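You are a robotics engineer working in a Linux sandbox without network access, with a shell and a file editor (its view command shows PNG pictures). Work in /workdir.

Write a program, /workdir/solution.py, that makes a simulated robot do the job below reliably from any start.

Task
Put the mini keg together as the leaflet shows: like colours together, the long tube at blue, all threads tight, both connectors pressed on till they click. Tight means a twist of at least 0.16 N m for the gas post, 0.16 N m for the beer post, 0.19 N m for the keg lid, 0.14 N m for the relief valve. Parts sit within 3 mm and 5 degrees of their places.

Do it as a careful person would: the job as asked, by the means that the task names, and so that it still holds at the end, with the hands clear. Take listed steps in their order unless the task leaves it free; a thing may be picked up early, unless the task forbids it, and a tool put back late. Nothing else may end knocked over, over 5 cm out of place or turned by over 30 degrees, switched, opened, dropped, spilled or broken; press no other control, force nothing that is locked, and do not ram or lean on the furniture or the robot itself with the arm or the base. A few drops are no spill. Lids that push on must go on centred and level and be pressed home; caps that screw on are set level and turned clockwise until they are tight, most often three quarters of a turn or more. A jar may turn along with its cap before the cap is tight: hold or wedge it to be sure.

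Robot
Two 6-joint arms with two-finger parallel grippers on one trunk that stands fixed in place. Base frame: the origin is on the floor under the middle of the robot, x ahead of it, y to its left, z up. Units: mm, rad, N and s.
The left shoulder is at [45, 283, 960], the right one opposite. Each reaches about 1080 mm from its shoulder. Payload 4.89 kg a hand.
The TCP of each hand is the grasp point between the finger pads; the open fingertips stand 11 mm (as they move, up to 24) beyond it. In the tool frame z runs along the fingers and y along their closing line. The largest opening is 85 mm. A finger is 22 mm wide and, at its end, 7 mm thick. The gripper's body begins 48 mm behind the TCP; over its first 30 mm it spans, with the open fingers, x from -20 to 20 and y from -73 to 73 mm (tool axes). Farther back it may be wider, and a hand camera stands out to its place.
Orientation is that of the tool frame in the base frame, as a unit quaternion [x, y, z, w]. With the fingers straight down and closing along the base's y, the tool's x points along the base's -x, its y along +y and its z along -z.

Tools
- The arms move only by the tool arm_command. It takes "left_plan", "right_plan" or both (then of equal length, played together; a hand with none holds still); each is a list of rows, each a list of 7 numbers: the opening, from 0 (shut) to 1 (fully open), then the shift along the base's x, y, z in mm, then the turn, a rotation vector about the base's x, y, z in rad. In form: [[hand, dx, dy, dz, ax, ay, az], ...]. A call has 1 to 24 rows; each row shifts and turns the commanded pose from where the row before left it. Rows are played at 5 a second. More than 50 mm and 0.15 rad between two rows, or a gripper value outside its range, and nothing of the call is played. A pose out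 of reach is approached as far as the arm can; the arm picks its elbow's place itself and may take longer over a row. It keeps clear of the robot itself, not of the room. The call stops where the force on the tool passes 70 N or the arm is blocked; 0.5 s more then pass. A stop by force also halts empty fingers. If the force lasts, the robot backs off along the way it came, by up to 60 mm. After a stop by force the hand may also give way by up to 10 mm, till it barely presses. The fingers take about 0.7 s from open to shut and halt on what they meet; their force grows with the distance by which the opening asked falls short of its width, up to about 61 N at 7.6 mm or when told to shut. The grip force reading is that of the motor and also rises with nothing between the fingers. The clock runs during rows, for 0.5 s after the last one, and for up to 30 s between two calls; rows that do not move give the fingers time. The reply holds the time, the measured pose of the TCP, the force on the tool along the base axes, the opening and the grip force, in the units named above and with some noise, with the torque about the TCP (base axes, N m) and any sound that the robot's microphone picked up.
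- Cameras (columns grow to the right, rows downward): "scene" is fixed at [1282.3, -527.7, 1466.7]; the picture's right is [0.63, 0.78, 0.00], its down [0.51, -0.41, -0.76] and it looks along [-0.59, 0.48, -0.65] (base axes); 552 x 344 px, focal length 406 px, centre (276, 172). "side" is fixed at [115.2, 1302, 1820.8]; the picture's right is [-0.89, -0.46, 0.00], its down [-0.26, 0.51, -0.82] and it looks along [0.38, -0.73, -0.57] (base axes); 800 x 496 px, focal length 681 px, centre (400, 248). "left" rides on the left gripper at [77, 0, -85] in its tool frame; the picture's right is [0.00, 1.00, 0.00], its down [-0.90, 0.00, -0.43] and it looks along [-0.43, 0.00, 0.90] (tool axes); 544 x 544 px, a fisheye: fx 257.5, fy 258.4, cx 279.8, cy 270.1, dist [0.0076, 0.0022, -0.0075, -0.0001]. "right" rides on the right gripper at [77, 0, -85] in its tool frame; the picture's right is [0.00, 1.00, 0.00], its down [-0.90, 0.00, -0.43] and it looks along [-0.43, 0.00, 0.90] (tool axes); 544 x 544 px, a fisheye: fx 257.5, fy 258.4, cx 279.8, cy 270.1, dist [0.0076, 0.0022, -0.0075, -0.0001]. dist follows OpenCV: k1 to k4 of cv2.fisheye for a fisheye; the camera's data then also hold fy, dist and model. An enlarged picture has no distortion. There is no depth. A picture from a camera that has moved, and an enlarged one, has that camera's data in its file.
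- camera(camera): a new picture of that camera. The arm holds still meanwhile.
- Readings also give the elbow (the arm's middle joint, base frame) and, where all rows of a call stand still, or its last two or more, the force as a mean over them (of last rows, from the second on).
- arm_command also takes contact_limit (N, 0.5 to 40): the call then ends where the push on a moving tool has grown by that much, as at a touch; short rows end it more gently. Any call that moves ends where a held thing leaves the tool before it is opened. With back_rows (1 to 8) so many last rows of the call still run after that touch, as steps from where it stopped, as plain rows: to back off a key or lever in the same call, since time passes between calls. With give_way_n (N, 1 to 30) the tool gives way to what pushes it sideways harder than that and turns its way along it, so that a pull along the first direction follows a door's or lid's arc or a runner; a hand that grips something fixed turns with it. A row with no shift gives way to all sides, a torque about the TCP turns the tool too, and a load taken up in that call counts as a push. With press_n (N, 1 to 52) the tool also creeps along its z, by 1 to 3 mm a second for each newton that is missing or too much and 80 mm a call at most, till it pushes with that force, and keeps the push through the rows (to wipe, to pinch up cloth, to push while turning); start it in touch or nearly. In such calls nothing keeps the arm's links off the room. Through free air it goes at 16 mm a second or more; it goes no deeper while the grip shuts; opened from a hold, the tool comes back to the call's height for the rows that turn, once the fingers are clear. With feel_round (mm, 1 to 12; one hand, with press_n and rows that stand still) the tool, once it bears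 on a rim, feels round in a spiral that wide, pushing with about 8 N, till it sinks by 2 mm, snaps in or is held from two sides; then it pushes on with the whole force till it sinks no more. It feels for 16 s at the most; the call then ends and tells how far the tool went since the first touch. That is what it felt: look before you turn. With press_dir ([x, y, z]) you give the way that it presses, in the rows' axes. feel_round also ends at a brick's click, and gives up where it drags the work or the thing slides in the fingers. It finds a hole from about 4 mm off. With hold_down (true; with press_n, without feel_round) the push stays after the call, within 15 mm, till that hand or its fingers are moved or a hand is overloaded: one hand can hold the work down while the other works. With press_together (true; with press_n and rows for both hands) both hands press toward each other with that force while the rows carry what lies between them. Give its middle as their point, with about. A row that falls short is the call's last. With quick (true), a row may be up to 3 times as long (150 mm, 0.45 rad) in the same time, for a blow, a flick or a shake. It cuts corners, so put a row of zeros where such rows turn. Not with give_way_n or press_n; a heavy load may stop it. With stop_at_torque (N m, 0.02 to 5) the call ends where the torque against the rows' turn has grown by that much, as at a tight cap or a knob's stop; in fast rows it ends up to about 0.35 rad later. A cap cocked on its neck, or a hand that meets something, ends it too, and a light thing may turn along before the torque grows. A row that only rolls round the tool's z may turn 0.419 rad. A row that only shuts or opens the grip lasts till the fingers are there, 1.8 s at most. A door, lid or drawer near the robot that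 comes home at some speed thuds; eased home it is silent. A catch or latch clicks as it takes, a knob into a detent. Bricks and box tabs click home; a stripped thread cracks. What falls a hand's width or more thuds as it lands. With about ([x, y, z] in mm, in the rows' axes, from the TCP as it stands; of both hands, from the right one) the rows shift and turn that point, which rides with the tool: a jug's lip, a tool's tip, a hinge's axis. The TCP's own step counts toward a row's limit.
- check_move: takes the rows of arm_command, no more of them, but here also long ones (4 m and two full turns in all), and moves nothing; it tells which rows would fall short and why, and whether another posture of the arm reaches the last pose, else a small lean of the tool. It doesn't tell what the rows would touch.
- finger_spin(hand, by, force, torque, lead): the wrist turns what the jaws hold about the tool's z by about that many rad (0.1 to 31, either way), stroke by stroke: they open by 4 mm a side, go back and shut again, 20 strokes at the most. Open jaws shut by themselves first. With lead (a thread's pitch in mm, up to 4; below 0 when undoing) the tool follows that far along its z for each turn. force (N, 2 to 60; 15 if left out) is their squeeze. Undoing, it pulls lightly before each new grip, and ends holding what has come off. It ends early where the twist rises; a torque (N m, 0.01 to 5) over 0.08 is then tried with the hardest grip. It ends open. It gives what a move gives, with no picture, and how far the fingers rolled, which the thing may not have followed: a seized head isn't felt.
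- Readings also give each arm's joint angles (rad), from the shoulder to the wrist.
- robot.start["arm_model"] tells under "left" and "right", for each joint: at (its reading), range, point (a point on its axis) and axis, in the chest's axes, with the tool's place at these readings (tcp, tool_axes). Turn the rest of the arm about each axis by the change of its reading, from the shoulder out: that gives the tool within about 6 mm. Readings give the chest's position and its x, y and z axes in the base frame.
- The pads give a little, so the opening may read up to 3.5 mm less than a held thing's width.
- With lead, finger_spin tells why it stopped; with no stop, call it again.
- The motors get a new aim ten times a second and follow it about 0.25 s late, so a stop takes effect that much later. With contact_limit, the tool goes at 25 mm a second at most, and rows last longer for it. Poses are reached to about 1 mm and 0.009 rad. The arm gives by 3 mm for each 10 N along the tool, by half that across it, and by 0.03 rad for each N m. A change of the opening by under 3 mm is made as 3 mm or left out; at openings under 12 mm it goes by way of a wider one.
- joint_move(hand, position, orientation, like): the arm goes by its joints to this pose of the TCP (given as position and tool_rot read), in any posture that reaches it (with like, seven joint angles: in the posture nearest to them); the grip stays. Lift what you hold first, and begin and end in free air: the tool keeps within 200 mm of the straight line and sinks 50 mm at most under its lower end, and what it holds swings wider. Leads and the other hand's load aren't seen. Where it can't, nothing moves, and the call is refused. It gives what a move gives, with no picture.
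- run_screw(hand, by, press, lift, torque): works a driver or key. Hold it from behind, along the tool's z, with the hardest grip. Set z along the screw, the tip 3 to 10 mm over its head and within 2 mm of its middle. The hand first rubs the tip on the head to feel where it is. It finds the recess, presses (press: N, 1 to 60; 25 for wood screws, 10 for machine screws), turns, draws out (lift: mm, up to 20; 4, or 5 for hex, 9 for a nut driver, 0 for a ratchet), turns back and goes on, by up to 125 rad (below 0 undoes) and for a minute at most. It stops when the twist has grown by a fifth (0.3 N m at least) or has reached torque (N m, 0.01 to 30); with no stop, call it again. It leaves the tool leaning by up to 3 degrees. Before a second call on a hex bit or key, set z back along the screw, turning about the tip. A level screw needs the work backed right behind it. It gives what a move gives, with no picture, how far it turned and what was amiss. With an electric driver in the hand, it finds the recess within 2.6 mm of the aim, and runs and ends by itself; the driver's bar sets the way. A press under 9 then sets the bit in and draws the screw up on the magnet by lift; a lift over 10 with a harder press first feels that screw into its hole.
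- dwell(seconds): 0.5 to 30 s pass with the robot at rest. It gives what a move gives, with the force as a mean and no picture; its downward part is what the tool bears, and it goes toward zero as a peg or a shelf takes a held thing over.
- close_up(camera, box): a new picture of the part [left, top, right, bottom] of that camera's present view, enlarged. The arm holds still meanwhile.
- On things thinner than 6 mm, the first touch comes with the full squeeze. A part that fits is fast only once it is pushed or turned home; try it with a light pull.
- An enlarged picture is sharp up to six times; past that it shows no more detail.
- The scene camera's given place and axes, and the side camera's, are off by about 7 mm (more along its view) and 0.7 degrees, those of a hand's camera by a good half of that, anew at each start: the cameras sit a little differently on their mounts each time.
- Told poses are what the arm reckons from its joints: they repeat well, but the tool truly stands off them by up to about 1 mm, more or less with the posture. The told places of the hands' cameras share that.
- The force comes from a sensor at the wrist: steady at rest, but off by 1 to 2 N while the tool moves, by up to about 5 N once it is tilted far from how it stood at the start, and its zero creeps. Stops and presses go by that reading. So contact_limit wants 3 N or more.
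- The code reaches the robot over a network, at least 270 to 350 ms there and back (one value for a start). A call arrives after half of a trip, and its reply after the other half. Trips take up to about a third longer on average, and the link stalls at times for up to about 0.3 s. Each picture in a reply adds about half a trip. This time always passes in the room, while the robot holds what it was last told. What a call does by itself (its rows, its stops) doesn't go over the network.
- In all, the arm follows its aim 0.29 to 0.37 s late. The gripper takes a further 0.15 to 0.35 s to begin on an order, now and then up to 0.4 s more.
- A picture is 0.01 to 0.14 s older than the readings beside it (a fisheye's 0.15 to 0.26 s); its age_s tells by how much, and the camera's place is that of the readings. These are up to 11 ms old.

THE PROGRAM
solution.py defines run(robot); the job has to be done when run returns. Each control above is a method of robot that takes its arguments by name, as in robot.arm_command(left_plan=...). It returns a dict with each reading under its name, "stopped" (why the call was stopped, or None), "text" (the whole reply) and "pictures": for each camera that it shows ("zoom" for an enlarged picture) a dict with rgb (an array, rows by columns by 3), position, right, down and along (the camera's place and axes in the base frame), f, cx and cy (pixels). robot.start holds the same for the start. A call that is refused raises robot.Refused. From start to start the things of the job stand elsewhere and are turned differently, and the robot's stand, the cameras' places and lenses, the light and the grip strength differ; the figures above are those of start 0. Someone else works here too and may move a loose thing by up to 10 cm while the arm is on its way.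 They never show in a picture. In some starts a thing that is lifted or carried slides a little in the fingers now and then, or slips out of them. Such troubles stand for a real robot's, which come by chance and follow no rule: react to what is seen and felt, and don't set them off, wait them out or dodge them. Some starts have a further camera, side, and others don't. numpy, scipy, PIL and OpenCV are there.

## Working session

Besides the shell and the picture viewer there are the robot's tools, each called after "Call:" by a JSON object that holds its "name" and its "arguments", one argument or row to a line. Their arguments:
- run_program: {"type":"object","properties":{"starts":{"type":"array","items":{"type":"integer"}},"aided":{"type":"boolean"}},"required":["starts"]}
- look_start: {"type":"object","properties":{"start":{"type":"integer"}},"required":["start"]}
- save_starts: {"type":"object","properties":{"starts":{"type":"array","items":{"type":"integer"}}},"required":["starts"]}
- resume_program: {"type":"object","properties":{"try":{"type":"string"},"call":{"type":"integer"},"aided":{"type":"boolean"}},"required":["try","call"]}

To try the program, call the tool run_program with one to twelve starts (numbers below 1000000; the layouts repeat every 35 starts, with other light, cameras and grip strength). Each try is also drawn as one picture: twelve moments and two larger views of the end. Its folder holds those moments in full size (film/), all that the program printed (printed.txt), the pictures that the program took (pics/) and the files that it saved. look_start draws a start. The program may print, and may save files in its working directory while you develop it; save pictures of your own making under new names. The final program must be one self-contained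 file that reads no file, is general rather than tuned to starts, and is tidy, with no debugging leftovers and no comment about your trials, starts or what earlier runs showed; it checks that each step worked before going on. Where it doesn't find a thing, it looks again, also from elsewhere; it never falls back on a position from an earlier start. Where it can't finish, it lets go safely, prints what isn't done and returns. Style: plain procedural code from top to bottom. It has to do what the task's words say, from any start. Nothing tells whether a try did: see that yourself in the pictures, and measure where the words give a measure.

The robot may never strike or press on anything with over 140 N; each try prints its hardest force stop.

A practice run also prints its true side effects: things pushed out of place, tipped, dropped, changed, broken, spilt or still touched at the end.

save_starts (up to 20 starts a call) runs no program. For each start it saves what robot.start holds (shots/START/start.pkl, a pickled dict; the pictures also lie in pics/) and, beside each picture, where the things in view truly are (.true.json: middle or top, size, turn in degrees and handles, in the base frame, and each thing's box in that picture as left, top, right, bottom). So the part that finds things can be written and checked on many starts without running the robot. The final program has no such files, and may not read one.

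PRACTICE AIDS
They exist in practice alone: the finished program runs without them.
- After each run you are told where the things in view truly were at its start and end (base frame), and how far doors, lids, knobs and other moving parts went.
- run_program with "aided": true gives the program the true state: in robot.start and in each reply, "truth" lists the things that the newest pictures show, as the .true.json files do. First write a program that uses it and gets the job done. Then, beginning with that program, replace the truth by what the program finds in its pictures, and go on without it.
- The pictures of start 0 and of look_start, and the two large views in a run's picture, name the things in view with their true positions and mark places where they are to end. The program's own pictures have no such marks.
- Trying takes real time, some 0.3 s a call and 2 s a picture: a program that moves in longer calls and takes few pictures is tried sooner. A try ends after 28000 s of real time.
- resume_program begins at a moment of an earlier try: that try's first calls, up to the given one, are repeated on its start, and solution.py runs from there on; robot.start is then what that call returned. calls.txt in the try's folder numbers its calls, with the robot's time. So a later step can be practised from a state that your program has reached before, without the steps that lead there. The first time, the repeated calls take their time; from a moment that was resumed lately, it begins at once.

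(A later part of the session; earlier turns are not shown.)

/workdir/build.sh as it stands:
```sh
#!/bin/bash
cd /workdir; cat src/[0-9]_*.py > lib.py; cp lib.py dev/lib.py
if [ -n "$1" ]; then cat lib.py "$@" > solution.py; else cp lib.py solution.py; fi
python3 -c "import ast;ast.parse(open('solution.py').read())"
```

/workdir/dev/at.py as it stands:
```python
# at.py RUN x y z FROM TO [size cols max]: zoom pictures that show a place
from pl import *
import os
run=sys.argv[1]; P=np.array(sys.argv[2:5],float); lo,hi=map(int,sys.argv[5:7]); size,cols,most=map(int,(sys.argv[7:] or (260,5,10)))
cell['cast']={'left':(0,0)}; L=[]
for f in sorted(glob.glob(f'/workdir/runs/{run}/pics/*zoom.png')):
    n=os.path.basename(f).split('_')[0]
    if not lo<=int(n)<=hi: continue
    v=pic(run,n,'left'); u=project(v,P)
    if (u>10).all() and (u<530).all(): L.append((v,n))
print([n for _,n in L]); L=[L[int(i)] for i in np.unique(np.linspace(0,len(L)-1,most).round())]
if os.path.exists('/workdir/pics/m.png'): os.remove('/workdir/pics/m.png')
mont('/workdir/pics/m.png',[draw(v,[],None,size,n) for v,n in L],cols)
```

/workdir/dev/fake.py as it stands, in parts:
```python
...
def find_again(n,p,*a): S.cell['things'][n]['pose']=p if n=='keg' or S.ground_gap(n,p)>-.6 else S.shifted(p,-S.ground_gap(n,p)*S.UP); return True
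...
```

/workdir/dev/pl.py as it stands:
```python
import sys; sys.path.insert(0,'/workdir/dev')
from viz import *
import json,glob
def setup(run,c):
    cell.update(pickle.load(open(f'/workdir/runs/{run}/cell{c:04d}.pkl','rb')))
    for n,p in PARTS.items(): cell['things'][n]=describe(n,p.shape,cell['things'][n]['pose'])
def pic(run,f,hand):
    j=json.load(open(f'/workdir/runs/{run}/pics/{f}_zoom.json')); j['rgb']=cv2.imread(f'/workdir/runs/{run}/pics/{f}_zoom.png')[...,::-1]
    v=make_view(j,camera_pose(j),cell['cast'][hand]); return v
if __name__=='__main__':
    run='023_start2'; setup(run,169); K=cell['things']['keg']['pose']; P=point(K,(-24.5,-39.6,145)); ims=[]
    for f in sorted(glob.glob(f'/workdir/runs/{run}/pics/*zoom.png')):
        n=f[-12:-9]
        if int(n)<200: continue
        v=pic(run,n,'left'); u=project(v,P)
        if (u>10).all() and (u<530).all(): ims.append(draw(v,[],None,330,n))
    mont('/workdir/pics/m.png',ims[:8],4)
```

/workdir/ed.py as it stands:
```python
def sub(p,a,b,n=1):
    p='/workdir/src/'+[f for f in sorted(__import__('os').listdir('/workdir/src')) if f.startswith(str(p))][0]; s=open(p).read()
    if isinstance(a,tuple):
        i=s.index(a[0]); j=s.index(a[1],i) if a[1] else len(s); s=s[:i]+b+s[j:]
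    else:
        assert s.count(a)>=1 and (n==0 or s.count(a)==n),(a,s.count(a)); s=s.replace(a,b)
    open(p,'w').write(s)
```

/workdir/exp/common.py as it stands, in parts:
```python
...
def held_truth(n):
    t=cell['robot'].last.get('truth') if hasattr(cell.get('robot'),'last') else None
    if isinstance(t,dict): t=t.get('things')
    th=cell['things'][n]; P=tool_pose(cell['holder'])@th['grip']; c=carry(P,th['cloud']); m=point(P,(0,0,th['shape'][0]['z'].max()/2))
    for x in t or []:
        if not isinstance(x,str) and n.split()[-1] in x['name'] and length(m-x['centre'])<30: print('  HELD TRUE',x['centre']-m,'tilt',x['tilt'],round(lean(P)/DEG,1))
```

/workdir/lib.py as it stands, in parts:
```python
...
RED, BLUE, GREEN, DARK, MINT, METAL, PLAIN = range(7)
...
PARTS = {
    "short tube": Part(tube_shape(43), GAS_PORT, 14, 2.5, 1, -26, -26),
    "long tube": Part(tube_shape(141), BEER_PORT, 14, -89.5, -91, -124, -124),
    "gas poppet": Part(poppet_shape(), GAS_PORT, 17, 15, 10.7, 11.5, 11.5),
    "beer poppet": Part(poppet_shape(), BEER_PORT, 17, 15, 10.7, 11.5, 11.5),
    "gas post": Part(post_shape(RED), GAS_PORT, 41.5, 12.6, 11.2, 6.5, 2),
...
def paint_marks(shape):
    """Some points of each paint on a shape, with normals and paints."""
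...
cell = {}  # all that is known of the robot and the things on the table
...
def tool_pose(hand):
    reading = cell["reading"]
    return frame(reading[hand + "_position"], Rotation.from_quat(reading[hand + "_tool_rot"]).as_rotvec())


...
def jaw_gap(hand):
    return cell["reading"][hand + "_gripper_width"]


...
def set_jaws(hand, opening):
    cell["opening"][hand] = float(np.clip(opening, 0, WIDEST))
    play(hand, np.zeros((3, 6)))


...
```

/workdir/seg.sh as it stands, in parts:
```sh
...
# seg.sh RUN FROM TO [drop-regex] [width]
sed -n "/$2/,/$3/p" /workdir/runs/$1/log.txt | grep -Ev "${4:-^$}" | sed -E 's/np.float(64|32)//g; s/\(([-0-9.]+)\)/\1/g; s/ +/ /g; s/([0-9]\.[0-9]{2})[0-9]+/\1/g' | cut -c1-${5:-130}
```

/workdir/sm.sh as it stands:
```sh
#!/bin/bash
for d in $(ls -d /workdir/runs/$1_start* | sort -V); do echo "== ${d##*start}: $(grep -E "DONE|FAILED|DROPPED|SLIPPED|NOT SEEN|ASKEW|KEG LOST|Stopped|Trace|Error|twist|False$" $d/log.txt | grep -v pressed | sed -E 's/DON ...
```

```bash
cd /workdir && python3 - <<'E'
from ed import sub
sub(1,'''

def inside(shape, points):''','''FAINT = {"gas connector": 0.75, "lid": 0.8}  # how well the edges of pale, rounded parts show, against those of the others


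def inside(shape, points):''')
sub(3,'''"marks": paint_marks(shape),
            "pose": pose, "last seen": pose, "askew": False, "failed": [], "not at": [], "put at": []}''','''"marks": paint_marks(shape),
            "clarity": FAINT.get(name, 1), "pose": pose, "last seen": pose, "askew": False,
            "failed": [], "not at": [], "put at": []}''')
sub(3,'knocks=0,','knocks=0, keg_doubts=0,')
sub(4,'if found[0][0] + match > 0.38:','if found[0][0] + match > 0.38 * thing["clarity"]:')
sub(4,'''            "lid": [(0, 0, METAL)],''','''            "lid": [(tilt, 0, METAL) for tilt in (0, 90, 160) if tilt == 0 or "lost at" in cell["things"][name]],''')
sub(6,'return match > 0.15 or shown < 0.2','return match > 0.15 * thing["clarity"] or shown < 0.2')
sub(6,'''    if match > 0.12:
        thing["grip"] = grip
    held_truth(name)  # DEBUG
    return match > 0.12''','''    if match < 0.12 * thing["clarity"]:
        return False
    thing["grip"] = grip
    held_truth(name)  # DEBUG
    return True''')
sub(7,'return on_keg if match > 0.16 else None','return on_keg if match > 0.185 * thing["clarity"] else None')
sub(7,'''tells whether it is seen."""
    keg = cell["things"]["keg"]
    views = [snap''','''tells whether it is seen.

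    After a doubt the keg is looked for afresh, so the next time a fainter match will do.
    """
    keg = cell["things"]["keg"]
    views = [snap''')
sub(7,'''    if match > 0.15:
        keg["pose"] = pose
    return match > 0.15''','''    if match < 0.15 * 0.8 ** cell["keg_doubts"]:
        cell["keg_doubts"] += 1
        return False
    keg["pose"], cell["keg_doubts"] = pose, 0
    return True''')
sub(7,'''    keg = cell["things"]["keg"]
    if not find_again("keg", keg["pose"]):
''','''    keg = cell["things"]["keg"]
    keg["last seen"] = keg["pose"]
    if not find_again("keg", keg["pose"]):
        keg["pose"] = keg["last seen"]
''')
E
grep -h "still there" runs/03[12]_start*/log.txt | awk '{n=$3; i=4; if ($4 !~ /^[0-9]/) {n=n" "$4; i=5}; if ($i<0.22) print n, $i, $(i+1)}' | sort | tr '\n' ';'
cat > exp/stress.py <<'E'

# deliberate drops, to test the recovery
import random
real_play=play; PLAN={}
def play(hand,steps,**o):
    if not PLAN:
        R=random.Random(str(cell['robot'].start['left_position'])+str(cell['lens']['left']['rgb'][200:203,200].tolist()))
        for n in PARTS: PLAN[n]=R.choice([R.randint(2,8),R.randint(9,24),R.randint(15,36)]) if R.random()<{'long tube':.75,'lid':.6}.get(n,.12 if 'post' in n else .35) else None
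        print('STRESS',PLAN)
    n=cell['held']; steps=list(steps)
    if n and PLAN[n] is not None and np.any(steps):
        if o: PLAN[n]=None
        elif PLAN[n]<=len(steps):
            real_play(hand,steps[:PLAN[n]]); PLAN[n]=None; w=cell['opening'][hand]
            print('  FORCED DROPPED',n,tool_pose(hand)[:3,3].round())
            set_jaws(hand,jaw_gap(hand)+16); set_jaws(hand,w); cell['aim'][hand]=tool_pose(hand)
            return 'the held thing left the tool'
        else: PLAN[n]-=len(steps)
    return real_play(hand,steps,**o)
E
cat dev/fake.py | cut -c1-220
```

```text
# smoke test: python3 dev/fake.py RUN/cellNNNN.pkl  (ideal arm, perception stubbed)
import sys,os,pickle,copy; sys.path.insert(0,'/workdir'); os.makedirs('/tmp/fk',exist_ok=True); os.chdir('/tmp/fk')
import solution as S, numpy as np
from scipy.spatial.transform import Rotation as R
saved=pickle.load(open('/workdir/runs/'+sys.argv[1],'rb'))
class Fake:
    class Refused(Exception): pass
    def __init__(s):
        s.start=pickle.load(open('/workdir/shots/0/start.pkl','rb')); s.r={k:v for k,v in s.start.items() if k!='pictures'}; s.r.update(stopped=None,text='heard: snap'); s.t=0
    def arm_command(s,**a):
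        for h in S.HANDS:
            rows=a.get(h+'_plan') or []; assert len(rows)<=24
            for r in rows:
                r=np.array(r); assert np.linalg.norm(r[1:4])<=50 and np.linalg.norm(r[4:])<=.15,r
                s.r[h+'_position']=list(s.r[h+'_position']+r[1:4]); s.r[h+'_tool_rot']=list((R.from_rotvec(r[4:])*R.from_quat(s.r[h+'_tool_rot'])).as_quat())
                w=r[0]*85; near=[x for x in (50,7.7,9.4,17,27.4,57.8,25.2,16,31,25) if abs(max(x-9,0)-w)<.01]; s.r[h+'_gripper_width']=near[0] if near else w
                s.t=(s.t+.1) if abs(r[6]+S.DEG)<1e-6 else 0 if r[1:4].any() else s.t; s.r[h+'_wrist_torque']=[0,0,s.t]
            s.r['time_s']+=len(rows)*.2+.45
        return dict(s.r)
    def finger_spin(s,**a): return dict(s.r,stopped='it turns too hard',**{'fingers rolled':18})
    def dwell(s,**a): return dict(s.r)
    def camera(s,camera): return {'pictures':{camera:s.start['pictures'][camera]}}
    def close_up(s,camera,box):
        p=S.tool_pose(camera)@S.CAMERA_MOUNT
        return {'pictures':{'zoom':dict(rgb=np.full((64,64,3),99,np.uint8),position=p[:3,3],right=p[:3,0],down=p[:3,1],along=p[:3,2],f=99,cx=32,cy=32)}}
def find_everything():
    S.cell.update(boards=saved['boards'],fixtures=saved['fixtures'])
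    for n,t in saved['things'].items(): S.cell['things'][n]['pose']=t['pose']
    return True
def find_again(n,p,*a): S.cell['things'][n]['pose']=p if n=='keg' or S.ground_gap(n,p)>-.6 else S.shifted(p,-S.ground_gap(n,p)*S.UP); return True
S.fit=lambda views,edges,pose,*a,**k:([edges(v,np.array([100.,50,200])) for v in views[:1]] and pose,.35)
S.calibrate=lambda h:True; S.find_everything=find_everything; S.find_again=find_again; S.still_there=lambda *a:True
_r=S.route
def route(h,g):
    c=_r(h,g); t=S.obstacles(h)
    if c is None: print("NO ROUTE",h,S.tool_pose(h)[:3,3],S.posture(h,S.tool_pose(h))[0],S.strain(h,S.tool_pose(h)),g[:3,3],S.posture(h,g)[0],S.strain(h,g),S.clearance(h,np.stack([S.tool_pose(h),g]),S.jaw_gap(h),t),S.jaw
    return c
S.route=route
_s=S.screw_down
def see(n,tr,st,_o=S.see_on_seat): return _o(n,st[None],st)
S.see_on_seat=see
S.keep=S.tell=S.save_cell=lambda *a:None
np.set_printoptions(precision=2,suppress=True,linewidth=200)
if hasattr(S,'TRUTH'):
    S.TRUTH['keg']={'centre':[float(x) for x in sys.argv[2:4]] or [0,0]}; S.main(S.Spy(Fake()))
else: S.run(Fake())
print('sim time',S.cell['reading']['time_s'])
```

```bash
cd /workdir && export OMP_NUM_THREADS=1 OPENBLAS_NUM_THREADS=1 && sed -i "s/S.cell\['things'\]\[n\]\['pose'\]=t\['pose'\]/S.cell['things'][n]['pose']=S.cell['things'][n]['last seen']=t['pose']/" dev/fake.py && ./build.sh exp/common.py && (timeout 500 python3 dev/fake.py 024_start23/cell0085.pkl 2>&1 | tail -5 | cut -c1-200); ./build.sh exp/common.py exp/stress.py; (timeout 60 python3 dev/fake.py 024_start23/cell0085.pkl 2>&1 | grep -E "STRESS|DROP|Error|Stopped" | head -5 | cut -c1-260)
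```

```text
DONE beer connector
  on seat gas connector 0.35 [0. 0. 0.] 0.35 [-0. -0. 24.] 0.2 -0.0
  on seat beer connector 0.35 [0. 0. 0.] 0.35 [-0.  0. 24.] 0.2 -0.0
The keg is put together.
sim time 664.2000000000015
```

```bash
cd /workdir && export OMP_NUM_THREADS=1 OPENBLAS_NUM_THREADS=1 && tail -3 solution.py | cut -c1-100; timeout 100 python3 -u dev/fake.py 024_start23/cell0085.pkl > /tmp/a.txt 2>&1; head -12 /tmp/a.txt | cut -c1-240; tail -3 /tmp/a.txt | cut -c1-200
```

```text
            return 'the held thing left the tool'
        else: PLAN[n]-=len(steps)
    return real_play(hand,steps,**o)
short tube 0 0.0
  plan right 55 7.7 2.3 True
STRESS {'short tube': None, 'long tube': 25, 'gas poppet': 3, 'beer poppet': 4, 'gas post': None, 'beer post': None, 'lid': 6, 'valve': None, 'gas connector': None, 'beer connector': None}
  gripped short tube 7.7 [0.0, 0.0, 0.0] [0. 0. 0.]
  tip [0. 0.] 0.0 -0.04
  in hand short tube 0.35 0.35 [-0.  0.  0.] [ 0.  0. -0.] 0.0
  setting 2.7 55.00000000000002
  tip [0. 0.] 0.0 -0.04
  in hand short tube 0.35 0.35 [0. 0. 0.] [0. 0. 0.] 0.0
  keg 0.35 [0. 0. 0.]
  lowered short tube False 1.0 [0.02 0.07 1.  ] 0.0
  on seat short tube 0.35 [0. 0. 0.] 0.35 [ -0.  -0. -26.] 0.2 -0.0
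  on seat beer connector 0.35 [0. 0. 0.] 0.35 [-0.  0. 24.] 0.2 -0.0
The keg is put together.
sim time 673.6000000000016
```

Call:
{"name": "run_program", "arguments": {
  "starts": [70,71,73,74,75,76,79,83,84,86,88,93],
  "aided": true
}}

```text
start 70: the program ran to its end; ended at 1603 s after 685 calls; force stops 0; side effects: none; picture: runs/033_start70/film.png
truly, at the start (base frame, mm): mini keg middle [779.0, 29.0, 817.0], turned 40.0 degrees; short dip tube middle [917.0, 303.0, 770.0], turned 114.0 degrees; poppet middle [632.0, 366.0, 745.0], turned -21.0 degrees; long dip tube middle [867.0, -308.0, 819.0], turned -91.0 degrees; poppet middle [821.0, -223.0, 754.0], turned 96.0 degrees; gas post middle [945.0, 352.0, 753.0], turned -22.0 degrees; gas connector middle [667.0, 299.0, 759.0], turned -128.0 degrees; beer post middle [650.0, -161.0, 753.0], turned 114.0 degrees; beer connector middle [666.0, -358.0, 756.0], turned -118.0 degrees; keg lid middle [779.0, 240.0, 764.0], turned -52.0 degrees; relief valve middle [957.0, -271.0, 753.0], turned -53.0 degrees; beer fitting board middle [778.0, -266.0, 762.0], turned -91.0 degrees
truly, at the end (base frame, mm): mini keg middle [768.0, 40.0, 817.0], turned 39.0 degrees; short dip tube middle [755.0, -17.0, 875.0], turned 7.0 degrees; poppet middle [755.0, -17.0, 906.0], turned 4.0 degrees; long dip tube middle [827.0, 42.0, 826.0], turned 26.0 degrees; poppet middle [826.0, 42.0, 906.0], turned 59.0 degrees; gas post middle [755.0, -17.0, 903.0], turned -57.0 degrees; gas connector middle [667.0, 299.0, 759.0], turned -128.0 degrees; beer post middle [827.0, 42.0, 904.0], turned -162.0 degrees; beer connector middle [663.0, -357.0, 756.0], turned -117.0 degrees; keg lid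 middle [744.0, 30.0, 903.0], turned -61.0 degrees; relief valve middle [957.0, -271.0, 753.0], turned -53.0 degrees; kitchen scale tare button middle [365.0, -664.0, 839.0], slid to -0.0 (shut 0.0, open 2.0); kitchen scale middle [420.0, -750.0, 829.0], turned 180.0 degrees; sponge middle [660.0, -690.0, 836.0], turned 0.0 degrees
truly, parts that move: kitchen scale tare button slides from 0 (shut) to 2 (open) mm: -0 at the start, -0 to -0 on the way, -0 at the end

start 71: the program ran to its end; ended at 2126 s after 888 calls; force stops 0; side effects: wj gas connector on the floor; picture: runs/033_start71/film.png
truly, at the start (base frame, mm): mini keg middle [776.0, 6.0, 817.0], turned 78.0 degrees; short dip tube middle [920.0, 316.0, 761.0], turned 98.0 degrees; poppet middle [699.0, 418.0, 755.0], turned -10.0 degrees; long dip tube middle [909.0, -322.0, 819.0], turned -88.0 degrees; poppet middle [833.0, -230.0, 754.0], turned 67.0 degrees; gas post middle [842.0, 305.0, 763.0], turned -142.0 degrees; gas connector middle [659.0, 239.0, 758.0], turned -113.0 degrees; beer post middle [757.0, -167.0, 753.0], turned 67.0 degrees; beer connector middle [797.0, -346.0, 760.0], turned 65.0 degrees; keg lid middle [716.0, 370.0, 764.0], turned 89.0 degrees; relief valve middle [773.0, -281.0, 762.0], turned 43.0 degrees; gas fitting board middle [773.0, 334.0, 753.0], turned -88.0 degrees
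truly, at the end (base frame, mm): mini keg middle [776.0, 6.0, 817.0], turned 77.0 degrees; short dip tube middle [801.0, -48.0, 875.0], turned 76.0 degrees; poppet middle [801.0, -48.0, 906.0], turned -22.0 degrees; long dip tube middle [822.0, 42.0, 826.0], turned -129.0 degrees; poppet middle [822.0, 43.0, 906.0], turned 154.0 degrees; gas post middle [801.0, -47.0, 904.0], turned -7.0 degrees; gas connector middle [-273.0, 252.0, 11.0], turned 129.0 degrees; beer post middle [822.0, 42.0, 904.0], turned 82.0 degrees; beer connector middle [797.0, -346.0, 760.0], turned 65.0 degrees; keg lid middle [749.0, 12.0, 896.0], turned 61.0 degrees; relief valve middle [749.0, 12.0, 914.0], turned 69.0 degrees; kitchen scale tare button middle [365.0, -664.0, 839.0], slid to -0.0 (shut 0.0, open 2.0); kitchen scale middle [420.0, -750.0, 829.0], turned 180.0 degrees; sponge middle [660.0, -690.0, 836.0], turned 0.0 degrees
truly, parts that move: kitchen scale tare button slides from 0 (shut) to 2 (open) mm: -0 at the start, -0 to -0 on the way, -0 at the end

start 73: the program ran to its end; ended at 764 s after 358 calls; force stops 0; side effects: none; picture: runs/033_start73/film.png
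truly, at the start (base frame, mm): mini keg middle [744.0, 16.0, 817.0], turned 146.0 degrees; short dip tube middle [841.0, 327.0, 770.0], turned -70.0 degrees; poppet middle [922.0, 248.0, 755.0], turned 51.0 degrees; long dip tube middle [864.0, -343.0, 819.0], turned -107.0 degrees; poppet middle [746.0, -192.0, 754.0], turned 93.0 degrees; gas post middle [924.0, 298.0, 753.0], turned -17.0 degrees; gas connector middle [665.0, 299.0, 760.0], turned -177.0 degrees; beer post middle [929.0, -330.0, 753.0], turned -21.0 degrees; beer connector middle [661.0, -230.0, 757.0], turned 105.0 degrees; keg lid middle [685.0, 372.0, 764.0], turned 66.0 degrees; relief valve middle [755.0, -351.0, 762.0], turned -124.0 degrees; gas fitting board middle [772.0, 319.0, 753.0], turned -90.0 degrees
truly, at the end (base frame, mm): mini keg middle [744.0, 16.0, 817.0], turned 146.0 degrees; short dip tube middle [803.0, 20.0, 875.0], turned -140.0 degrees; poppet middle [922.0, 248.0, 755.0], turned 51.0 degrees; long dip tube middle [831.0, -113.0, 745.0], turned -49.0 degrees; poppet middle [746.0, -192.0, 754.0], turned 93.0 degrees; gas post middle [924.0, 298.0, 753.0], turned -17.0 degrees; gas connector middle [665.0, 299.0, 760.0], turned -177.0 degrees; beer post middle [929.0, -330.0, 753.0], turned -21.0 degrees; beer connector middle [661.0, -230.0, 757.0], turned 105.0 degrees; keg lid middle [685.0, 372.0, 764.0], turned 66.0 degrees; relief valve middle [755.0, -351.0, 762.0], turned -124.0 degrees; kitchen scale tare button middle [365.0, -664.0, 839.0], slid to -0.0 (shut 0.0, open 2.0); kitchen scale middle [420.0, -750.0, 829.0], turned 180.0 degrees; sponge middle [660.0, -690.0, 836.0], turned 0.0 degrees
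truly, parts that move: kitchen scale tare button slides from 0 (shut) to 2 (open) mm: -0 at the start, -0 to -0 on the way, -0 at the end; pizza box left back ear turns from 90 (shut) to 0 (open) degrees: 0 at the start, 0 to 0 on the way, 0 at the end; pizza box left lid wing turns from 90 (shut) to 0 (open) degrees: 0 at the start, 0 to 0 on the way, 0 at the end

start 74: the program ran to its end; ended at 1756 s after 718 calls; force stops 0; side effects: wj gas connector on the floor; picture: runs/033_start74/film.png
truly, at the start (base frame, mm): mini keg middle [761.0, 35.0, 817.0], turned -138.0 degrees; short dip tube middle [825.0, 423.0, 761.0], turned -57.0 degrees; poppet middle [815.0, 353.0, 754.0], turned -83.0 degrees; long dip tube middle [887.0, -318.0, 819.0], turned -90.0 degrees; poppet middle [908.0, -348.0, 754.0], turned -155.0 degrees; gas post middle [869.0, 416.0, 753.0], turned 97.0 degrees; gas connector middle [722.0, 356.0, 759.0], turned 59.0 degrees; beer post middle [755.0, -173.0, 753.0], turned 71.0 degrees; beer connector middle [687.0, -197.0, 758.0], turned 56.0 degrees; keg lid middle [728.0, 270.0, 764.0], turned -36.0 degrees; relief valve middle [637.0, -350.0, 753.0], turned -65.0 degrees; beer fitting board middle [797.0, -278.0, 762.0], turned -90.0 degrees; sponge middle [660.0, -690.0, 836.0], turned 0.0 degrees
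truly, at the end (base frame, mm): mini keg middle [761.0, 35.0, 817.0], turned -138.0 degrees; short dip tube middle [771.0, 92.0, 875.0], turned -76.0 degrees; poppet middle [771.0, 92.0, 906.0], turned -14.0 degrees; long dip tube middle [703.0, 31.0, 826.0], turned -167.0 degrees; poppet middle [704.0, 31.0, 906.0], turned 86.0 degrees; gas post middle [772.0, 92.0, 903.0], turned 87.0 degrees; gas connector middle [457.0, 255.0, 11.0], turned -98.0 degrees; beer post middle [703.0, 31.0, 904.0], turned 5.0 degrees; beer connector middle [687.0, -197.0, 758.0], turned 56.0 degrees; keg lid middle [780.0, 14.0, 896.0], turned 23.0 degrees; relief valve middle [780.0, 14.0, 914.0], turned -37.0 degrees; kitchen scale tare button middle [365.0, -664.0, 839.0], slid to -0.0 (shut 0.0, open 2.0); kitchen scale middle [420.0, -750.0, 829.0], turned 180.0 degrees; sponge middle [660.0, -690.0, 836.0], turned 0.0 degrees
truly, parts that move: kitchen scale tare button slides from 0 (shut) to 2 (open) mm: -0 at the start, -0 to -0 on the way, -0 at the end

start 75: the program ran to its end; ended at 1047 s after 508 calls; force stops 0; side effects: wj gas poppet on the floor; picture: runs/033_start75/film.png
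truly, at the start (base frame, mm): mini keg middle [805.0, 85.0, 817.0], turned -136.0 degrees; short dip tube middle [894.0, 369.0, 770.0], turned 43.0 degrees; poppet middle [864.0, 414.0, 754.0], turned -158.0 degrees; long dip tube middle [862.0, -318.0, 819.0], turned -90.0 degrees; poppet middle [805.0, -179.0, 755.0], turned 85.0 degrees; gas post middle [727.0, 267.0, 762.0], turned -148.0 degrees; gas connector middle [772.0, 440.0, 751.0], turned 109.0 degrees; beer post middle [745.0, -169.0, 753.0], turned 127.0 degrees; beer connector middle [739.0, -316.0, 760.0], turned -122.0 degrees; keg lid middle [644.0, 313.0, 762.0], turned -81.0 degrees; relief valve middle [677.0, -242.0, 762.0], turned 105.0 degrees; gas fitting board middle [781.0, 330.0, 753.0], turned -86.0 degrees; beer fitting board middle [772.0, -279.0, 762.0], turned -90.0 degrees
truly, at the end (base frame, mm): mini keg middle [805.0, 85.0, 817.0], turned -136.0 degrees; short dip tube middle [813.0, 143.0, 875.0], turned -17.0 degrees; poppet middle [288.0, 1369.0, 5.0], turned -115.0 degrees; long dip tube middle [747.0, 79.0, 827.0], turned 153.0 degrees; poppet middle [805.0, -179.0, 755.0], turned 85.0 degrees; gas post middle [727.0, 267.0, 762.0], turned -148.0 degrees; gas connector middle [772.0, 440.0, 751.0], turned 109.0 degrees; beer post middle [745.0, -169.0, 753.0], turned 127.0 degrees; beer connector middle [739.0, -316.0, 760.0], turned -122.0 degrees; keg lid middle [644.0, 313.0, 762.0], turned -81.0 degrees; relief valve middle [677.0, -242.0, 762.0], turned 105.0 degrees; kitchen scale tare button middle [365.0, -664.0, 839.0], slid to -0.0 (shut 0.0, open 2.0); kitchen scale middle [420.0, -750.0, 829.0], turned 180.0 degrees; sponge middle [660.0, -690.0, 836.0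], turned 0.0 degrees
truly, parts that move: kitchen scale tare button slides from 0 (shut) to 2 (open) mm: -0 at the start, -0 to -0 on the way, -0 at the end

start 76: the program ran to its end; ended at 853 s after 396 calls; force stops 0; side effects: none; picture: runs/033_start76/film.png
truly, at the start (base frame, mm): mini keg middle [812.0, -16.0, 817.0], turned -1.0 degrees; short dip tube middle [825.0, 248.0, 761.0], turned 17.0 degrees; poppet middle [638.0, 377.0, 755.0], turned -22.0 degrees; long dip tube middle [869.0, -322.0, 819.0], turned -82.0 degrees; poppet middle [706.0, -177.0, 755.0], turned -30.0 degrees; gas post middle [761.0, 332.0, 763.0], turned -13.0 degrees; gas connector middle [699.0, 332.0, 760.0], turned -89.0 degrees; beer post middle [829.0, -344.0, 763.0], turned 45.0 degrees; beer connector middle [727.0, -350.0, 760.0], turned -164.0 degrees; keg lid middle [840.0, 305.0, 764.0], turned 110.0 degrees; relief valve middle [672.0, -271.0, 762.0], turned 173.0 degrees
truly, at the end (base frame, mm): mini keg middle [792.0, -26.0, 817.0], turned -1.0 degrees; short dip tube middle [745.0, -61.0, 875.0], turned -27.0 degrees; poppet middle [638.0, 377.0, 755.0], turned -22.0 degrees; long dip tube middle [738.0, -256.0, 754.0], turned 84.0 degrees; poppet middle [706.0, -177.0, 755.0], turned -30.0 degrees; gas post middle [761.0, 332.0, 763.0], turned -13.0 degrees; gas connector middle [699.0, 332.0, 760.0], turned -89.0 degrees; beer post middle [826.0, -340.0, 762.0], turned 125.0 degrees; beer connector middle [727.0, -350.0, 760.0], turned -164.0 degrees; keg lid middle [840.0, 305.0, 764.0], turned 110.0 degrees; relief valve middle [672.0, -272.0, 762.0], turned 173.0 degrees; kitchen scale tare button middle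 [365.0, -664.0, 839.0], slid to -0.0 (shut 0.0, open 2.0); kitchen scale middle [420.0, -750.0, 829.0], turned 180.0 degrees; sponge middle [660.0, -690.0, 836.0], turned 0.0 degrees
truly, parts that move: kitchen scale tare button slides from 0 (shut) to 2 (open) mm: -0 at the start, -0 to -0 on the way, -0 at the end

start 79: the program ran to its end; ended at 1579 s after 652 calls; force stops 0; side effects: none; picture: runs/033_start79/film.png
truly, at the start (base frame, mm): mini keg middle [798.0, -15.0, 817.0], turned 107.0 degrees; short dip tube middle [875.0, 369.0, 770.0], turned -170.0 degrees; poppet middle [775.0, 372.0, 754.0], turned -40.0 degrees; long dip tube middle [866.0, -340.0, 819.0], turned -86.0 degrees; poppet middle [896.0, -327.0, 754.0], turned -54.0 degrees; gas post middle [924.0, 309.0, 763.0], turned 166.0 degrees; gas connector middle [683.0, 355.0, 760.0], turned 112.0 degrees; beer post middle [651.0, -379.0, 763.0], turned 82.0 degrees; beer connector middle [733.0, -223.0, 756.0], turned 56.0 degrees; keg lid middle [671.0, 219.0, 761.0], turned -116.0 degrees; relief valve middle [923.0, -239.0, 753.0], turned 40.0 degrees; beer fitting board middle [773.0, -307.0, 762.0], turned -86.0 degrees
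truly, at the end (base frame, mm): mini keg middle [788.0, -25.0, 817.0], turned 106.0 degrees; short dip tube middle [835.0, -59.0, 875.0], turned 56.0 degrees; poppet middle [835.0, -59.0, 906.0], turned 100.0 degrees; long dip tube middle [810.0, 29.0, 826.0], turned -99.0 degrees; poppet middle [810.0, 29.0, 906.0], turned 92.0 degrees; gas post middle [835.0, -59.0, 904.0], turned -170.0 degrees; gas connector middle [683.0, 355.0, 760.0], turned 112.0 degrees; beer post middle [810.0, 29.0, 904.0], turned -41.0 degrees; beer connector middle [733.0, -223.0, 756.0], turned 56.0 degrees; keg lid middle [761.0, -33.0, 896.0], turned -53.0 degrees; relief valve middle [1004.0, -265.0, 753.0], turned 72.0 degrees; kitchen scale tare button middle [365.0, -714.0, 839.0], slid to -0.0 (shut 0.0, open 2.0)
truly, parts that move: kitchen scale tare button slides from 0 (shut) to 2 (open) mm: -0 at the start, -0 to -0 on the way, -0 at the end

start 83: the program ran to its end; ended at 1107 s after 531 calls; force stops 0; side effects: wj beer tube on the floor; picture: runs/033_start83/film.png
truly, at the start (base frame, mm): mini keg middle [733.0, 65.0, 817.0], turned -167.0 degrees; short dip tube middle [924.0, 295.0, 761.0], turned -138.0 degrees; poppet middle [877.0, 340.0, 754.0], turned 57.0 degrees; long dip tube middle [875.0, -319.0, 819.0], turned -95.0 degrees; poppet middle [821.0, -258.0, 754.0], turned 150.0 degrees; gas post middle [759.0, 422.0, 753.0], turned 45.0 degrees; gas connector middle [647.0, 384.0, 758.0], turned 81.0 degrees; beer post middle [846.0, -168.0, 753.0], turned 114.0 degrees; beer connector middle [682.0, -360.0, 756.0], turned -91.0 degrees; keg lid middle [798.0, 286.0, 764.0], turned 124.0 degrees; relief valve middle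 [682.0, -257.0, 762.0], turned 110.0 degrees; beer fitting board middle [789.0, -272.0, 762.0], turned -95.0 degrees; gas fitting board middle [763.0, 317.0, 753.0], turned -80.0 degrees
truly, at the end (base frame, mm): mini keg middle [733.0, 65.0, 817.0], turned -167.0 degrees; short dip tube middle [770.0, 111.0, 875.0], turned 47.0 degrees; poppet middle [877.0, 340.0, 754.0], turned 57.0 degrees; long dip tube middle [478.0, 277.0, 5.0], turned 20.0 degrees; poppet middle [829.0, -264.0, 754.0], turned 142.0 degrees; gas post middle [756.0, 421.0, 752.0], turned 44.0 degrees; gas connector middle [647.0, 384.0, 758.0], turned 81.0 degrees; beer post middle [846.0, -168.0, 753.0], turned 114.0 degrees; beer connector middle [682.0, -359.0, 756.0], turned -92.0 degrees; keg lid middle [798.0, 286.0, 764.0], turned 124.0 degrees; relief valve middle [682.0, -257.0, 762.0], turned 110.0 degrees; kitchen scale tare button middle [365.0, -664.0, 839.0], slid to -0.0 (shut 0.0, open 2.0); kitchen scale middle [420.0, -750.0, 829.0], turned 180.0 degrees; sponge middle [660.0, -690.0, 836.0], turned 0.0 degrees
truly, parts that move: kitchen scale tare button slides from 0 (shut) to 2 (open) mm: -0 at the start, -0 to -0 on the way, -0 at the end

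start 84: the program ran to its end; ended at 676 s after 309 calls; force stops 0; side effects: none; picture: runs/033_start84/film.png
truly, at the start (base frame, mm): mini keg middle [791.0, 10.0, 817.0], turned -41.0 degrees; short dip tube middle [883.0, 348.0, 770.0], turned 82.0 degrees; poppet middle [798.0, 262.0, 755.0], turned -39.0 degrees; long dip tube middle [859.0, -317.0, 819.0], turned -91.0 degrees; poppet middle [797.0, -228.0, 754.0], turned 73.0 degrees; gas post middle [755.0, 392.0, 763.0], turned -179.0 degrees; gas connector middle [673.0, 399.0, 758.0], turned 160.0 degrees; beer post middle [666.0, -332.0, 762.0], turned -29.0 degrees; beer connector middle [632.0, -270.0, 757.0], turned -105.0 degrees; keg lid middle [707.0, 280.0, 762.0], turned 142.0 degrees; relief valve middle [645.0, -210.0, 762.0], turned -118.0 degrees; beer fitting board middle [770.0, -275.0, 762.0], turned -91.0 degrees
truly, at the end (base frame, mm): mini keg middle [791.0, 10.0, 817.0], turned -41.0 degrees; short dip tube middle [732.0, 13.0, 875.0], turned -47.0 degrees; poppet middle [798.0, 262.0, 755.0], turned -39.0 degrees; long dip tube middle [882.0, -239.0, 753.0], turned -6.0 degrees; poppet middle [797.0, -228.0, 754.0], turned 73.0 degrees; gas post middle [754.0, 387.0, 762.0], turned -100.0 degrees; gas connector middle [673.0, 399.0, 758.0], turned 160.0 degrees; beer post middle [666.0, -332.0, 762.0], turned -29.0 degrees; beer connector middle [632.0, -270.0, 757.0], turned -105.0 degrees; keg lid middle [707.0, 280.0, 762.0], turned 142.0 degrees; relief valve middle [645.0, -210.0, 762.0], turned -118.0 degrees; kitchen scale tare button middle [365.0, -664.0, 839.0], slid to -0.0 (shut 0.0, open 2.0); kitchen scale middle [420.0,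 -750.0, 829.0], turned 180.0 degrees; sponge middle [660.0, -690.0, 836.0], turned 0.0 degrees
truly, parts that move: kitchen scale tare button slides from 0 (shut) to 2 (open) mm: -0 at the start, -0 to -0 on the way, -0 at the end

start 86: the program ran to its end; ended at 1947 s after 820 calls; force stops 0; side effects: none; picture: runs/033_start86/film.png
truly, at the start (base frame, mm): mini keg middle [753.0, -61.0, 817.0], turned 116.0 degrees; short dip tube middle [910.0, 245.0, 770.0], turned 24.0 degrees; poppet middle [819.0, 324.0, 755.0], turned 139.0 degrees; long dip tube middle [871.0, -418.0, 819.0], turned -90.0 degrees; poppet middle [709.0, -289.0, 755.0], turned 53.0 degrees; gas post middle [661.0, 181.0, 756.0], turned -134.0 degrees; gas connector middle [774.0, 292.0, 758.0], turned 74.0 degrees; beer post middle [634.0, -324.0, 756.0], turned 179.0 degrees; beer connector middle [718.0, -392.0, 760.0], turned -131.0 degrees; keg lid middle [789.0, 140.0, 764.0], turned -177.0 degrees; relief valve middle [959.0, -449.0, 753.0], turned -136.0 degrees; beer fitting board middle [781.0, -378.0, 762.0], turned -90.0 degrees; gas fitting board middle [802.0, 201.0, 753.0], turned -88.0 degrees
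truly, at the end (base frame, mm): mini keg middle [749.0, -61.0, 817.0], turned 112.0 degrees; short dip tube middle [800.0, -90.0, 875.0], turned 161.0 degrees; poppet middle [799.0, -90.0, 906.0], turned 144.0 degrees; long dip tube middle [766.0, -5.0, 826.0], turned 17.0 degrees; poppet middle [766.0, -5.0, 906.0], turned 65.0 degrees; gas post middle [800.0, -90.0, 903.0], turned -141.0 degrees; gas connector middle [773.0, 291.0, 758.0], turned 75.0 degrees; beer post middle [765.0, -5.0, 903.0], turned 138.0 degrees; beer connector middle [718.0, -392.0, 760.0], turned -132.0 degrees; keg lid middle [716.0, -91.0, 904.0], turned 160.0 degrees; relief valve middle [959.0, -449.0, 753.0], turned -136.0 degrees; kitchen scale tare button middle [365.0, -764.0, 839.0], slid to -0.0 (shut 0.0, open 2.0)
truly, parts that move: kitchen scale tare button slides from 0 (shut) to 2 (open) mm: -0 at the start, -0 to -0 on the way, -0 at the end

start 88: the program ran to its end; ended at 739 s after 320 calls; force stops 0; side effects: none; picture: runs/033_start88/film.png
truly, at the start (base frame, mm): mini keg middle [751.0, -21.0, 817.0], turned 73.0 degrees; short dip tube middle [879.0, 388.0, 770.0], turned 161.0 degrees; poppet middle [827.0, 286.0, 755.0], turned 12.0 degrees; long dip tube middle [875.0, -323.0, 819.0], turned -98.0 degrees; poppet middle [936.0, -307.0, 745.0], turned 171.0 degrees; gas post middle [795.0, 335.0, 763.0], turned -76.0 degrees; gas connector middle [755.0, 396.0, 760.0], turned 127.0 degrees; beer post middle [813.0, -170.0, 753.0], turned 49.0 degrees; beer connector middle [666.0, -312.0, 759.0], turned 170.0 degrees; keg lid middle [669.0, 308.0, 761.0], turned 28.0 degrees; relief valve middle [692.0, -193.0,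 762.0], turned -12.0 degrees; beer fitting board middle [792.0, -271.0, 762.0], turned -98.0 degrees
truly, at the end (base frame, mm): mini keg middle [751.0, -21.0, 817.0], turned 73.0 degrees; short dip tube middle [772.0, -76.0, 875.0], turned 57.0 degrees; poppet middle [772.0, -76.0, 906.0], turned 96.0 degrees; long dip tube middle [799.0, 12.0, 826.0], turned -68.0 degrees; poppet middle [763.0, -116.0, 745.0], turned 84.0 degrees; gas post middle [791.0, 332.0, 762.0], turned -145.0 degrees; gas connector middle [755.0, 396.0, 760.0], turned 127.0 degrees; beer post middle [813.0, -170.0, 753.0], turned 49.0 degrees; beer connector middle [666.0, -312.0, 759.0], turned 170.0 degrees; keg lid middle [669.0, 308.0, 761.0], turned 28.0 degrees; relief valve middle [724.0, -279.0, 762.0], turned 12.0 degrees; kitchen scale tare button middle [365.0, -664.0, 839.0], slid to -0.0 (shut 0.0, open 2.0); kitchen scale middle [420.0, -750.0, 829.0], turned 180.0 degrees; sponge middle [660.0, -690.0, 836.0], turned 0.0 degrees
truly, parts that move: kitchen scale tare button slides from 0 (shut) to 2 (open) mm: -0 at the start, -0 to -0 on the way, -0 at the end

start 93: the program ran to its end; ended at 946 s after 448 calls; force stops 0; side effects: wj gas post on the floor; picture: runs/033_start93/film.png
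truly, at the start (base frame, mm): mini keg middle [583.0, -500.0, 817.0], turned -156.0 degrees; short dip tube middle [900.0, -369.0, 770.0], turned 70.0 degrees; poppet middle [813.0, -403.0, 755.0], turned 124.0 degrees; long dip tube middle [449.0, -782.0, 819.0], turned -131.0 degrees; poppet middle [323.0, -695.0, 754.0], turned -80.0 degrees; gas post middle [669.0, -263.0, 754.0], turned -46.0 degrees; gas connector middle [867.0, -201.0, 756.0], turned 121.0 degrees; beer post middle [394.0, -650.0, 762.0], turned 2.0 degrees; beer connector middle [375.0, -540.0, 755.0], turned -31.0 degrees; keg lid middle [762.0, -215.0, 764.0], turned 95.0 degrees; relief valve middle [413.0, -768.0, 762.0], turned -157.0 degrees; sponge middle [15.0, -919.0, 836.0], turned -45.0 degrees; pastry ball middle [-28.0, -1061.0, 836.0], turned -4.0 degrees; pastry ball middle [-77.0, -1011.0, 836.0], turned 38.0 degrees
truly, at the end (base frame, mm): mini keg middle [583.0, -500.0, 817.0], turned -156.0 degrees; short dip tube middle [610.0, -449.0, 875.0], turned -23.0 degrees; poppet middle [610.0, -449.0, 906.0], turned 72.0 degrees; long dip tube middle [526.0, -486.0, 826.0], turned 127.0 degrees; poppet middle [526.0, -485.0, 906.0], turned -142.0 degrees; gas post middle [268.0, 669.0, 13.0], turned -132.0 degrees; gas connector middle [868.0, -201.0, 756.0], turned 121.0 degrees; beer post middle [394.0, -650.0, 762.0], turned 2.0 degrees; beer connector middle [375.0, -540.0, 755.0], turned -31.0 degrees; keg lid middle [801.0, -287.0, 764.0], turned 97.0 degrees; relief valve middle [413.0, -768.0, 762.0], turned -157.0 degrees; beer fitting board middle [408.0, -692.0, 762.0], turned -131.0 degrees
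truly, parts that move: pizza box left back ear turns from 90 (shut) to 0 (open) degrees: 0 at the start, 0 to 0 on the way, 0 at the end; pizza box left side turns from 90 (shut) to 0 (open) degrees: 0 at the start, 0 to 0 on the way, 0 at the end; pizza box back wall turns from 90 (shut) to 0 (open) degrees: -0 at the start, -0 to -0 on the way, -0 at the end; pizza box lid turns from 90 (shut) to 0 (open) degrees: 0 at the start, 0 to 0 on the way, 0 at the end; kitchen scale tare button slides from 0 (shut) to 2 (open) mm: -0 at the start, -0 to -0 on the way, -0 at the end; pizza box left lid wing turns from 90 (shut) to 0 (open) degrees: 0 at the start, 0 to 0 on the way, 0 at the end; pizza box left front ear turns from 90 (shut) to 0 (open) degrees: -0 at the start, -0 to -0 on the way, -0 at the end
```

```bash
cd /workdir && ./build.sh exp/common.py; for s in 70 71 73 74 75 76 79 83 84 86 88 93; do echo "== $s: $(grep -E "FORCED|TAKE FAILED|ASKEW|Stopped|Trace|Error|SHOVE|ROOM|KNOCK|False$" runs/033_start$s/log.txt | grep -v pressed | sed -E 's/FORCED DROPPED/FD/; s/Not done.*//; s/ *plan .*False/stage/; s/\.//g' | tr '\n' ';' | tr -s ' ' | cut -c1-520) real:$(grep -c 'left the tool' runs/033_start$s/calls.log)"; done
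```

```text
== 70: stage;stage; FD beer poppet [ 804 -227 821];stage; FD lid [746 41 944];Stopped: the lid cannot be found ; real:0
== 71:  FD short tube [757 299 883]; FD long tube [ 893 -299 933];stage; FD beer poppet [ 806 -253 846]; FD gas post [755 280 875]; FD gas connector [ 686 170 1012];Stopped: the gas connector cannot be found ; real:0
== 73:  FD long tube [ 781 -92 1021];Stopped: the long tube cannot be found ; real:0
== 74:  FD long tube [ 853 -264 981];stage; TAKE FAILED; FD gas connector [660 339 877];Stopped: the gas connector cannot be found ; real:1
== 75:  TAKE FAILED; FD long tube [ 850 -298 942]; FD gas poppet [860 423 854];Stopped: the gas poppet cannot be found ; real:1
== 76:  FD long tube [ 795 -276 993];Stopped: the long tube cannot be found ; real:1
== 79:  FD short tube [867 250 867]; FD long tube [ 868 -359 914]; TAKE FAILED;stage; FD lid [670 218 825]; TAKE FAILED; TAKE FAILED;Stopped: the valve cannot be found ; real:1
== 83:  FD short tube [765 137 956]; FD long tube [ 850 -274 977];stage;Stopped: the long tube cannot be found ; real:1
== 84:  FD long tube [ 861 -336 932]; TAKE FAILED;Stopped: the long tube cannot be found ; real:0
== 86: stage; FD long tube [ 826 -256 979]; FD gas poppet [825 326 818]; TAKE FAILED;stage; FD lid [717 -84 946];Stopped: the lid cannot be found ; real:0
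== 88:  FD beer poppet [ 667 -122 940]; SHOVE beer poppet inf [-05 -087 0 ];Stopped: the beer poppet lies where no hand can grip it ; real:0
== 93:  FD long tube [ 436 -794 922]; TAKE FAILED; FD gas poppet [ 764 -410 860];stage;stage; FD gas post [ 641 -396 1012];Stopped: the gas post cannot be found ; real:0
```

```bash
cd /workdir && f(){ echo "== $1"; tac runs/033_start$1/log.txt | sed "/$2/q" | tac | grep -E "inspect $3|plan|grip|still|FAIL" | sed -E 's/np.float(64|32)//g; s/\(([-0-9.]+)\)/\1/g; s/ +/ /g; s/([0-9]{2})\.[0-9]*/\1/g; s/inspect [a-z ]+//' | head -${4:-5} | cut -c1-100; }; f 70 FORCED lid; f 86 FORCED lid; f 73 FORCED long; f 76 FORCED long; f 84 FORCED long; f 79 "DONE lid" valve 14; f 83 "DROPPED long" long 12; grep -h "left the tool" runs/033_start{76,79,83}/calls.log | cut -c1-120
```

```text
== 70
 SET FAILED
 SET FAILED
== 86
 SET FAILED
 SET FAILED
 [0.1, 0.04, 0.01] 0.12 [1059 -212 767] -3.6
 [0.07, 0.03, 0.01] 0.18 [559 -63 772 ] 3.7
 [0.15, 0.12, 0.08] 0.17 [1107 -223 770] 1.5
== 73
 SET FAILED
 SET FAILED
 [0.13, 0.1, 0.02] 0.24 [852 -96 743] -3.9
 [0.08, 0.03, 0.03] 0.18 [554 -90 850 ] -1.0
 [0.16, 0.15, 0.01] 0.23 [ 773 -159 745 ] -0.9
== 76
 SET FAILED
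 SET FAILED
 [0.07, 0.05, 0.04] 0.11 [ 689 -243 758] 1.1
 [0.3, 0.04, 0.01] 0.37 [ 692 -243 753] -1.8
 plan right 70 7.7 1.5 True
== 84
 TAKE FAILED
 [0.11, 0.05, 0.02] 0.18 [ 872 -283 756] 1.3
 [0.08, 0.02, 0.01] 0.14 [ 872 -280 753] -2.3
 [0.18, 0.04, 0.01] 0.28 [ 887 -204 752] 0.0
 [0.12, 0.04, 0.02] 0.25 [ 873 -286 764] 3.8
== 79
 [0.41] 0.42 [ 923 -239 752] -0.2
 plan right 0 25 0.6 True
 still there valve 0.02 1.0 [-0.01 -0. -0.01]
 TAKE FAILED
 [0.08] 0.14 [ 995 -262 749] -3.5
 [0.07] 0.11 [ 994 -261 751] -1.8
 [0.07] 0.14 [ 995 -261 749] -3.7
== 83
 SET FAILED
 SET FAILED
 [0.31, 0.02, 0.02] 0.42 [ 954 -342 747] -2.2
 plan right -105 7.7 0.6 False
 still there long tube 0.45 0.59 [-0.09 0.66 -0.95]
 gripped long tube 7.7 [0.0, -0.8, 0.1] [0.13 0.43 0.15]
 [0.29, 0.03, 0.02] 0.41 [ 733 -334 751] -2.7
 plan right 70 7.7 0.7 True
 still there long tube 0.45 0.81 [-0.94 0.01 -0.59]
 gripped long tube 7.7 [0.3, 0.0, -0.6] [ 0.44 -0. -0.48]
 SET FAILED
 SET FAILED
170 393.7 arm_c r x24 o0.0 [-35.5 67.1 181.7] [-1.44 0.19 1.73] -> p[651.5 -239.5 833.6] f[0.9 -0.6 -0.6] t[0.06 0.1 -0.
335 732.9 arm_c r x24 o18.4 [ 89. 276.6 109.1] [-0.8 1.05 2.53] -> p[671.4 -331.8 881.7] f[1.9 0.9 -1.5] t[-0.25 0.17 -0
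326 671.4 arm_c r x24 o0.0 [-50.5 240.4 221.8] [ 1.88 0.56 -0.88] -> p[646.7 -1.6 1030.1] f[2.2 -1.6 -0.1] t[0.01 0.04 0
```

```bash
cd /workdir/dev; export OMP_NUM_THREADS=1; python3 at.py 033_start79 1004 -265 753 560 2000 300 5 10 | cut -c1-200
```

```text
['606', '608', '610', '612', '618', '620', '622', '625', '635', '637', '639', '660', '662', '664', '666', '672', '674', '676', '678', '688', '690', '692']
```

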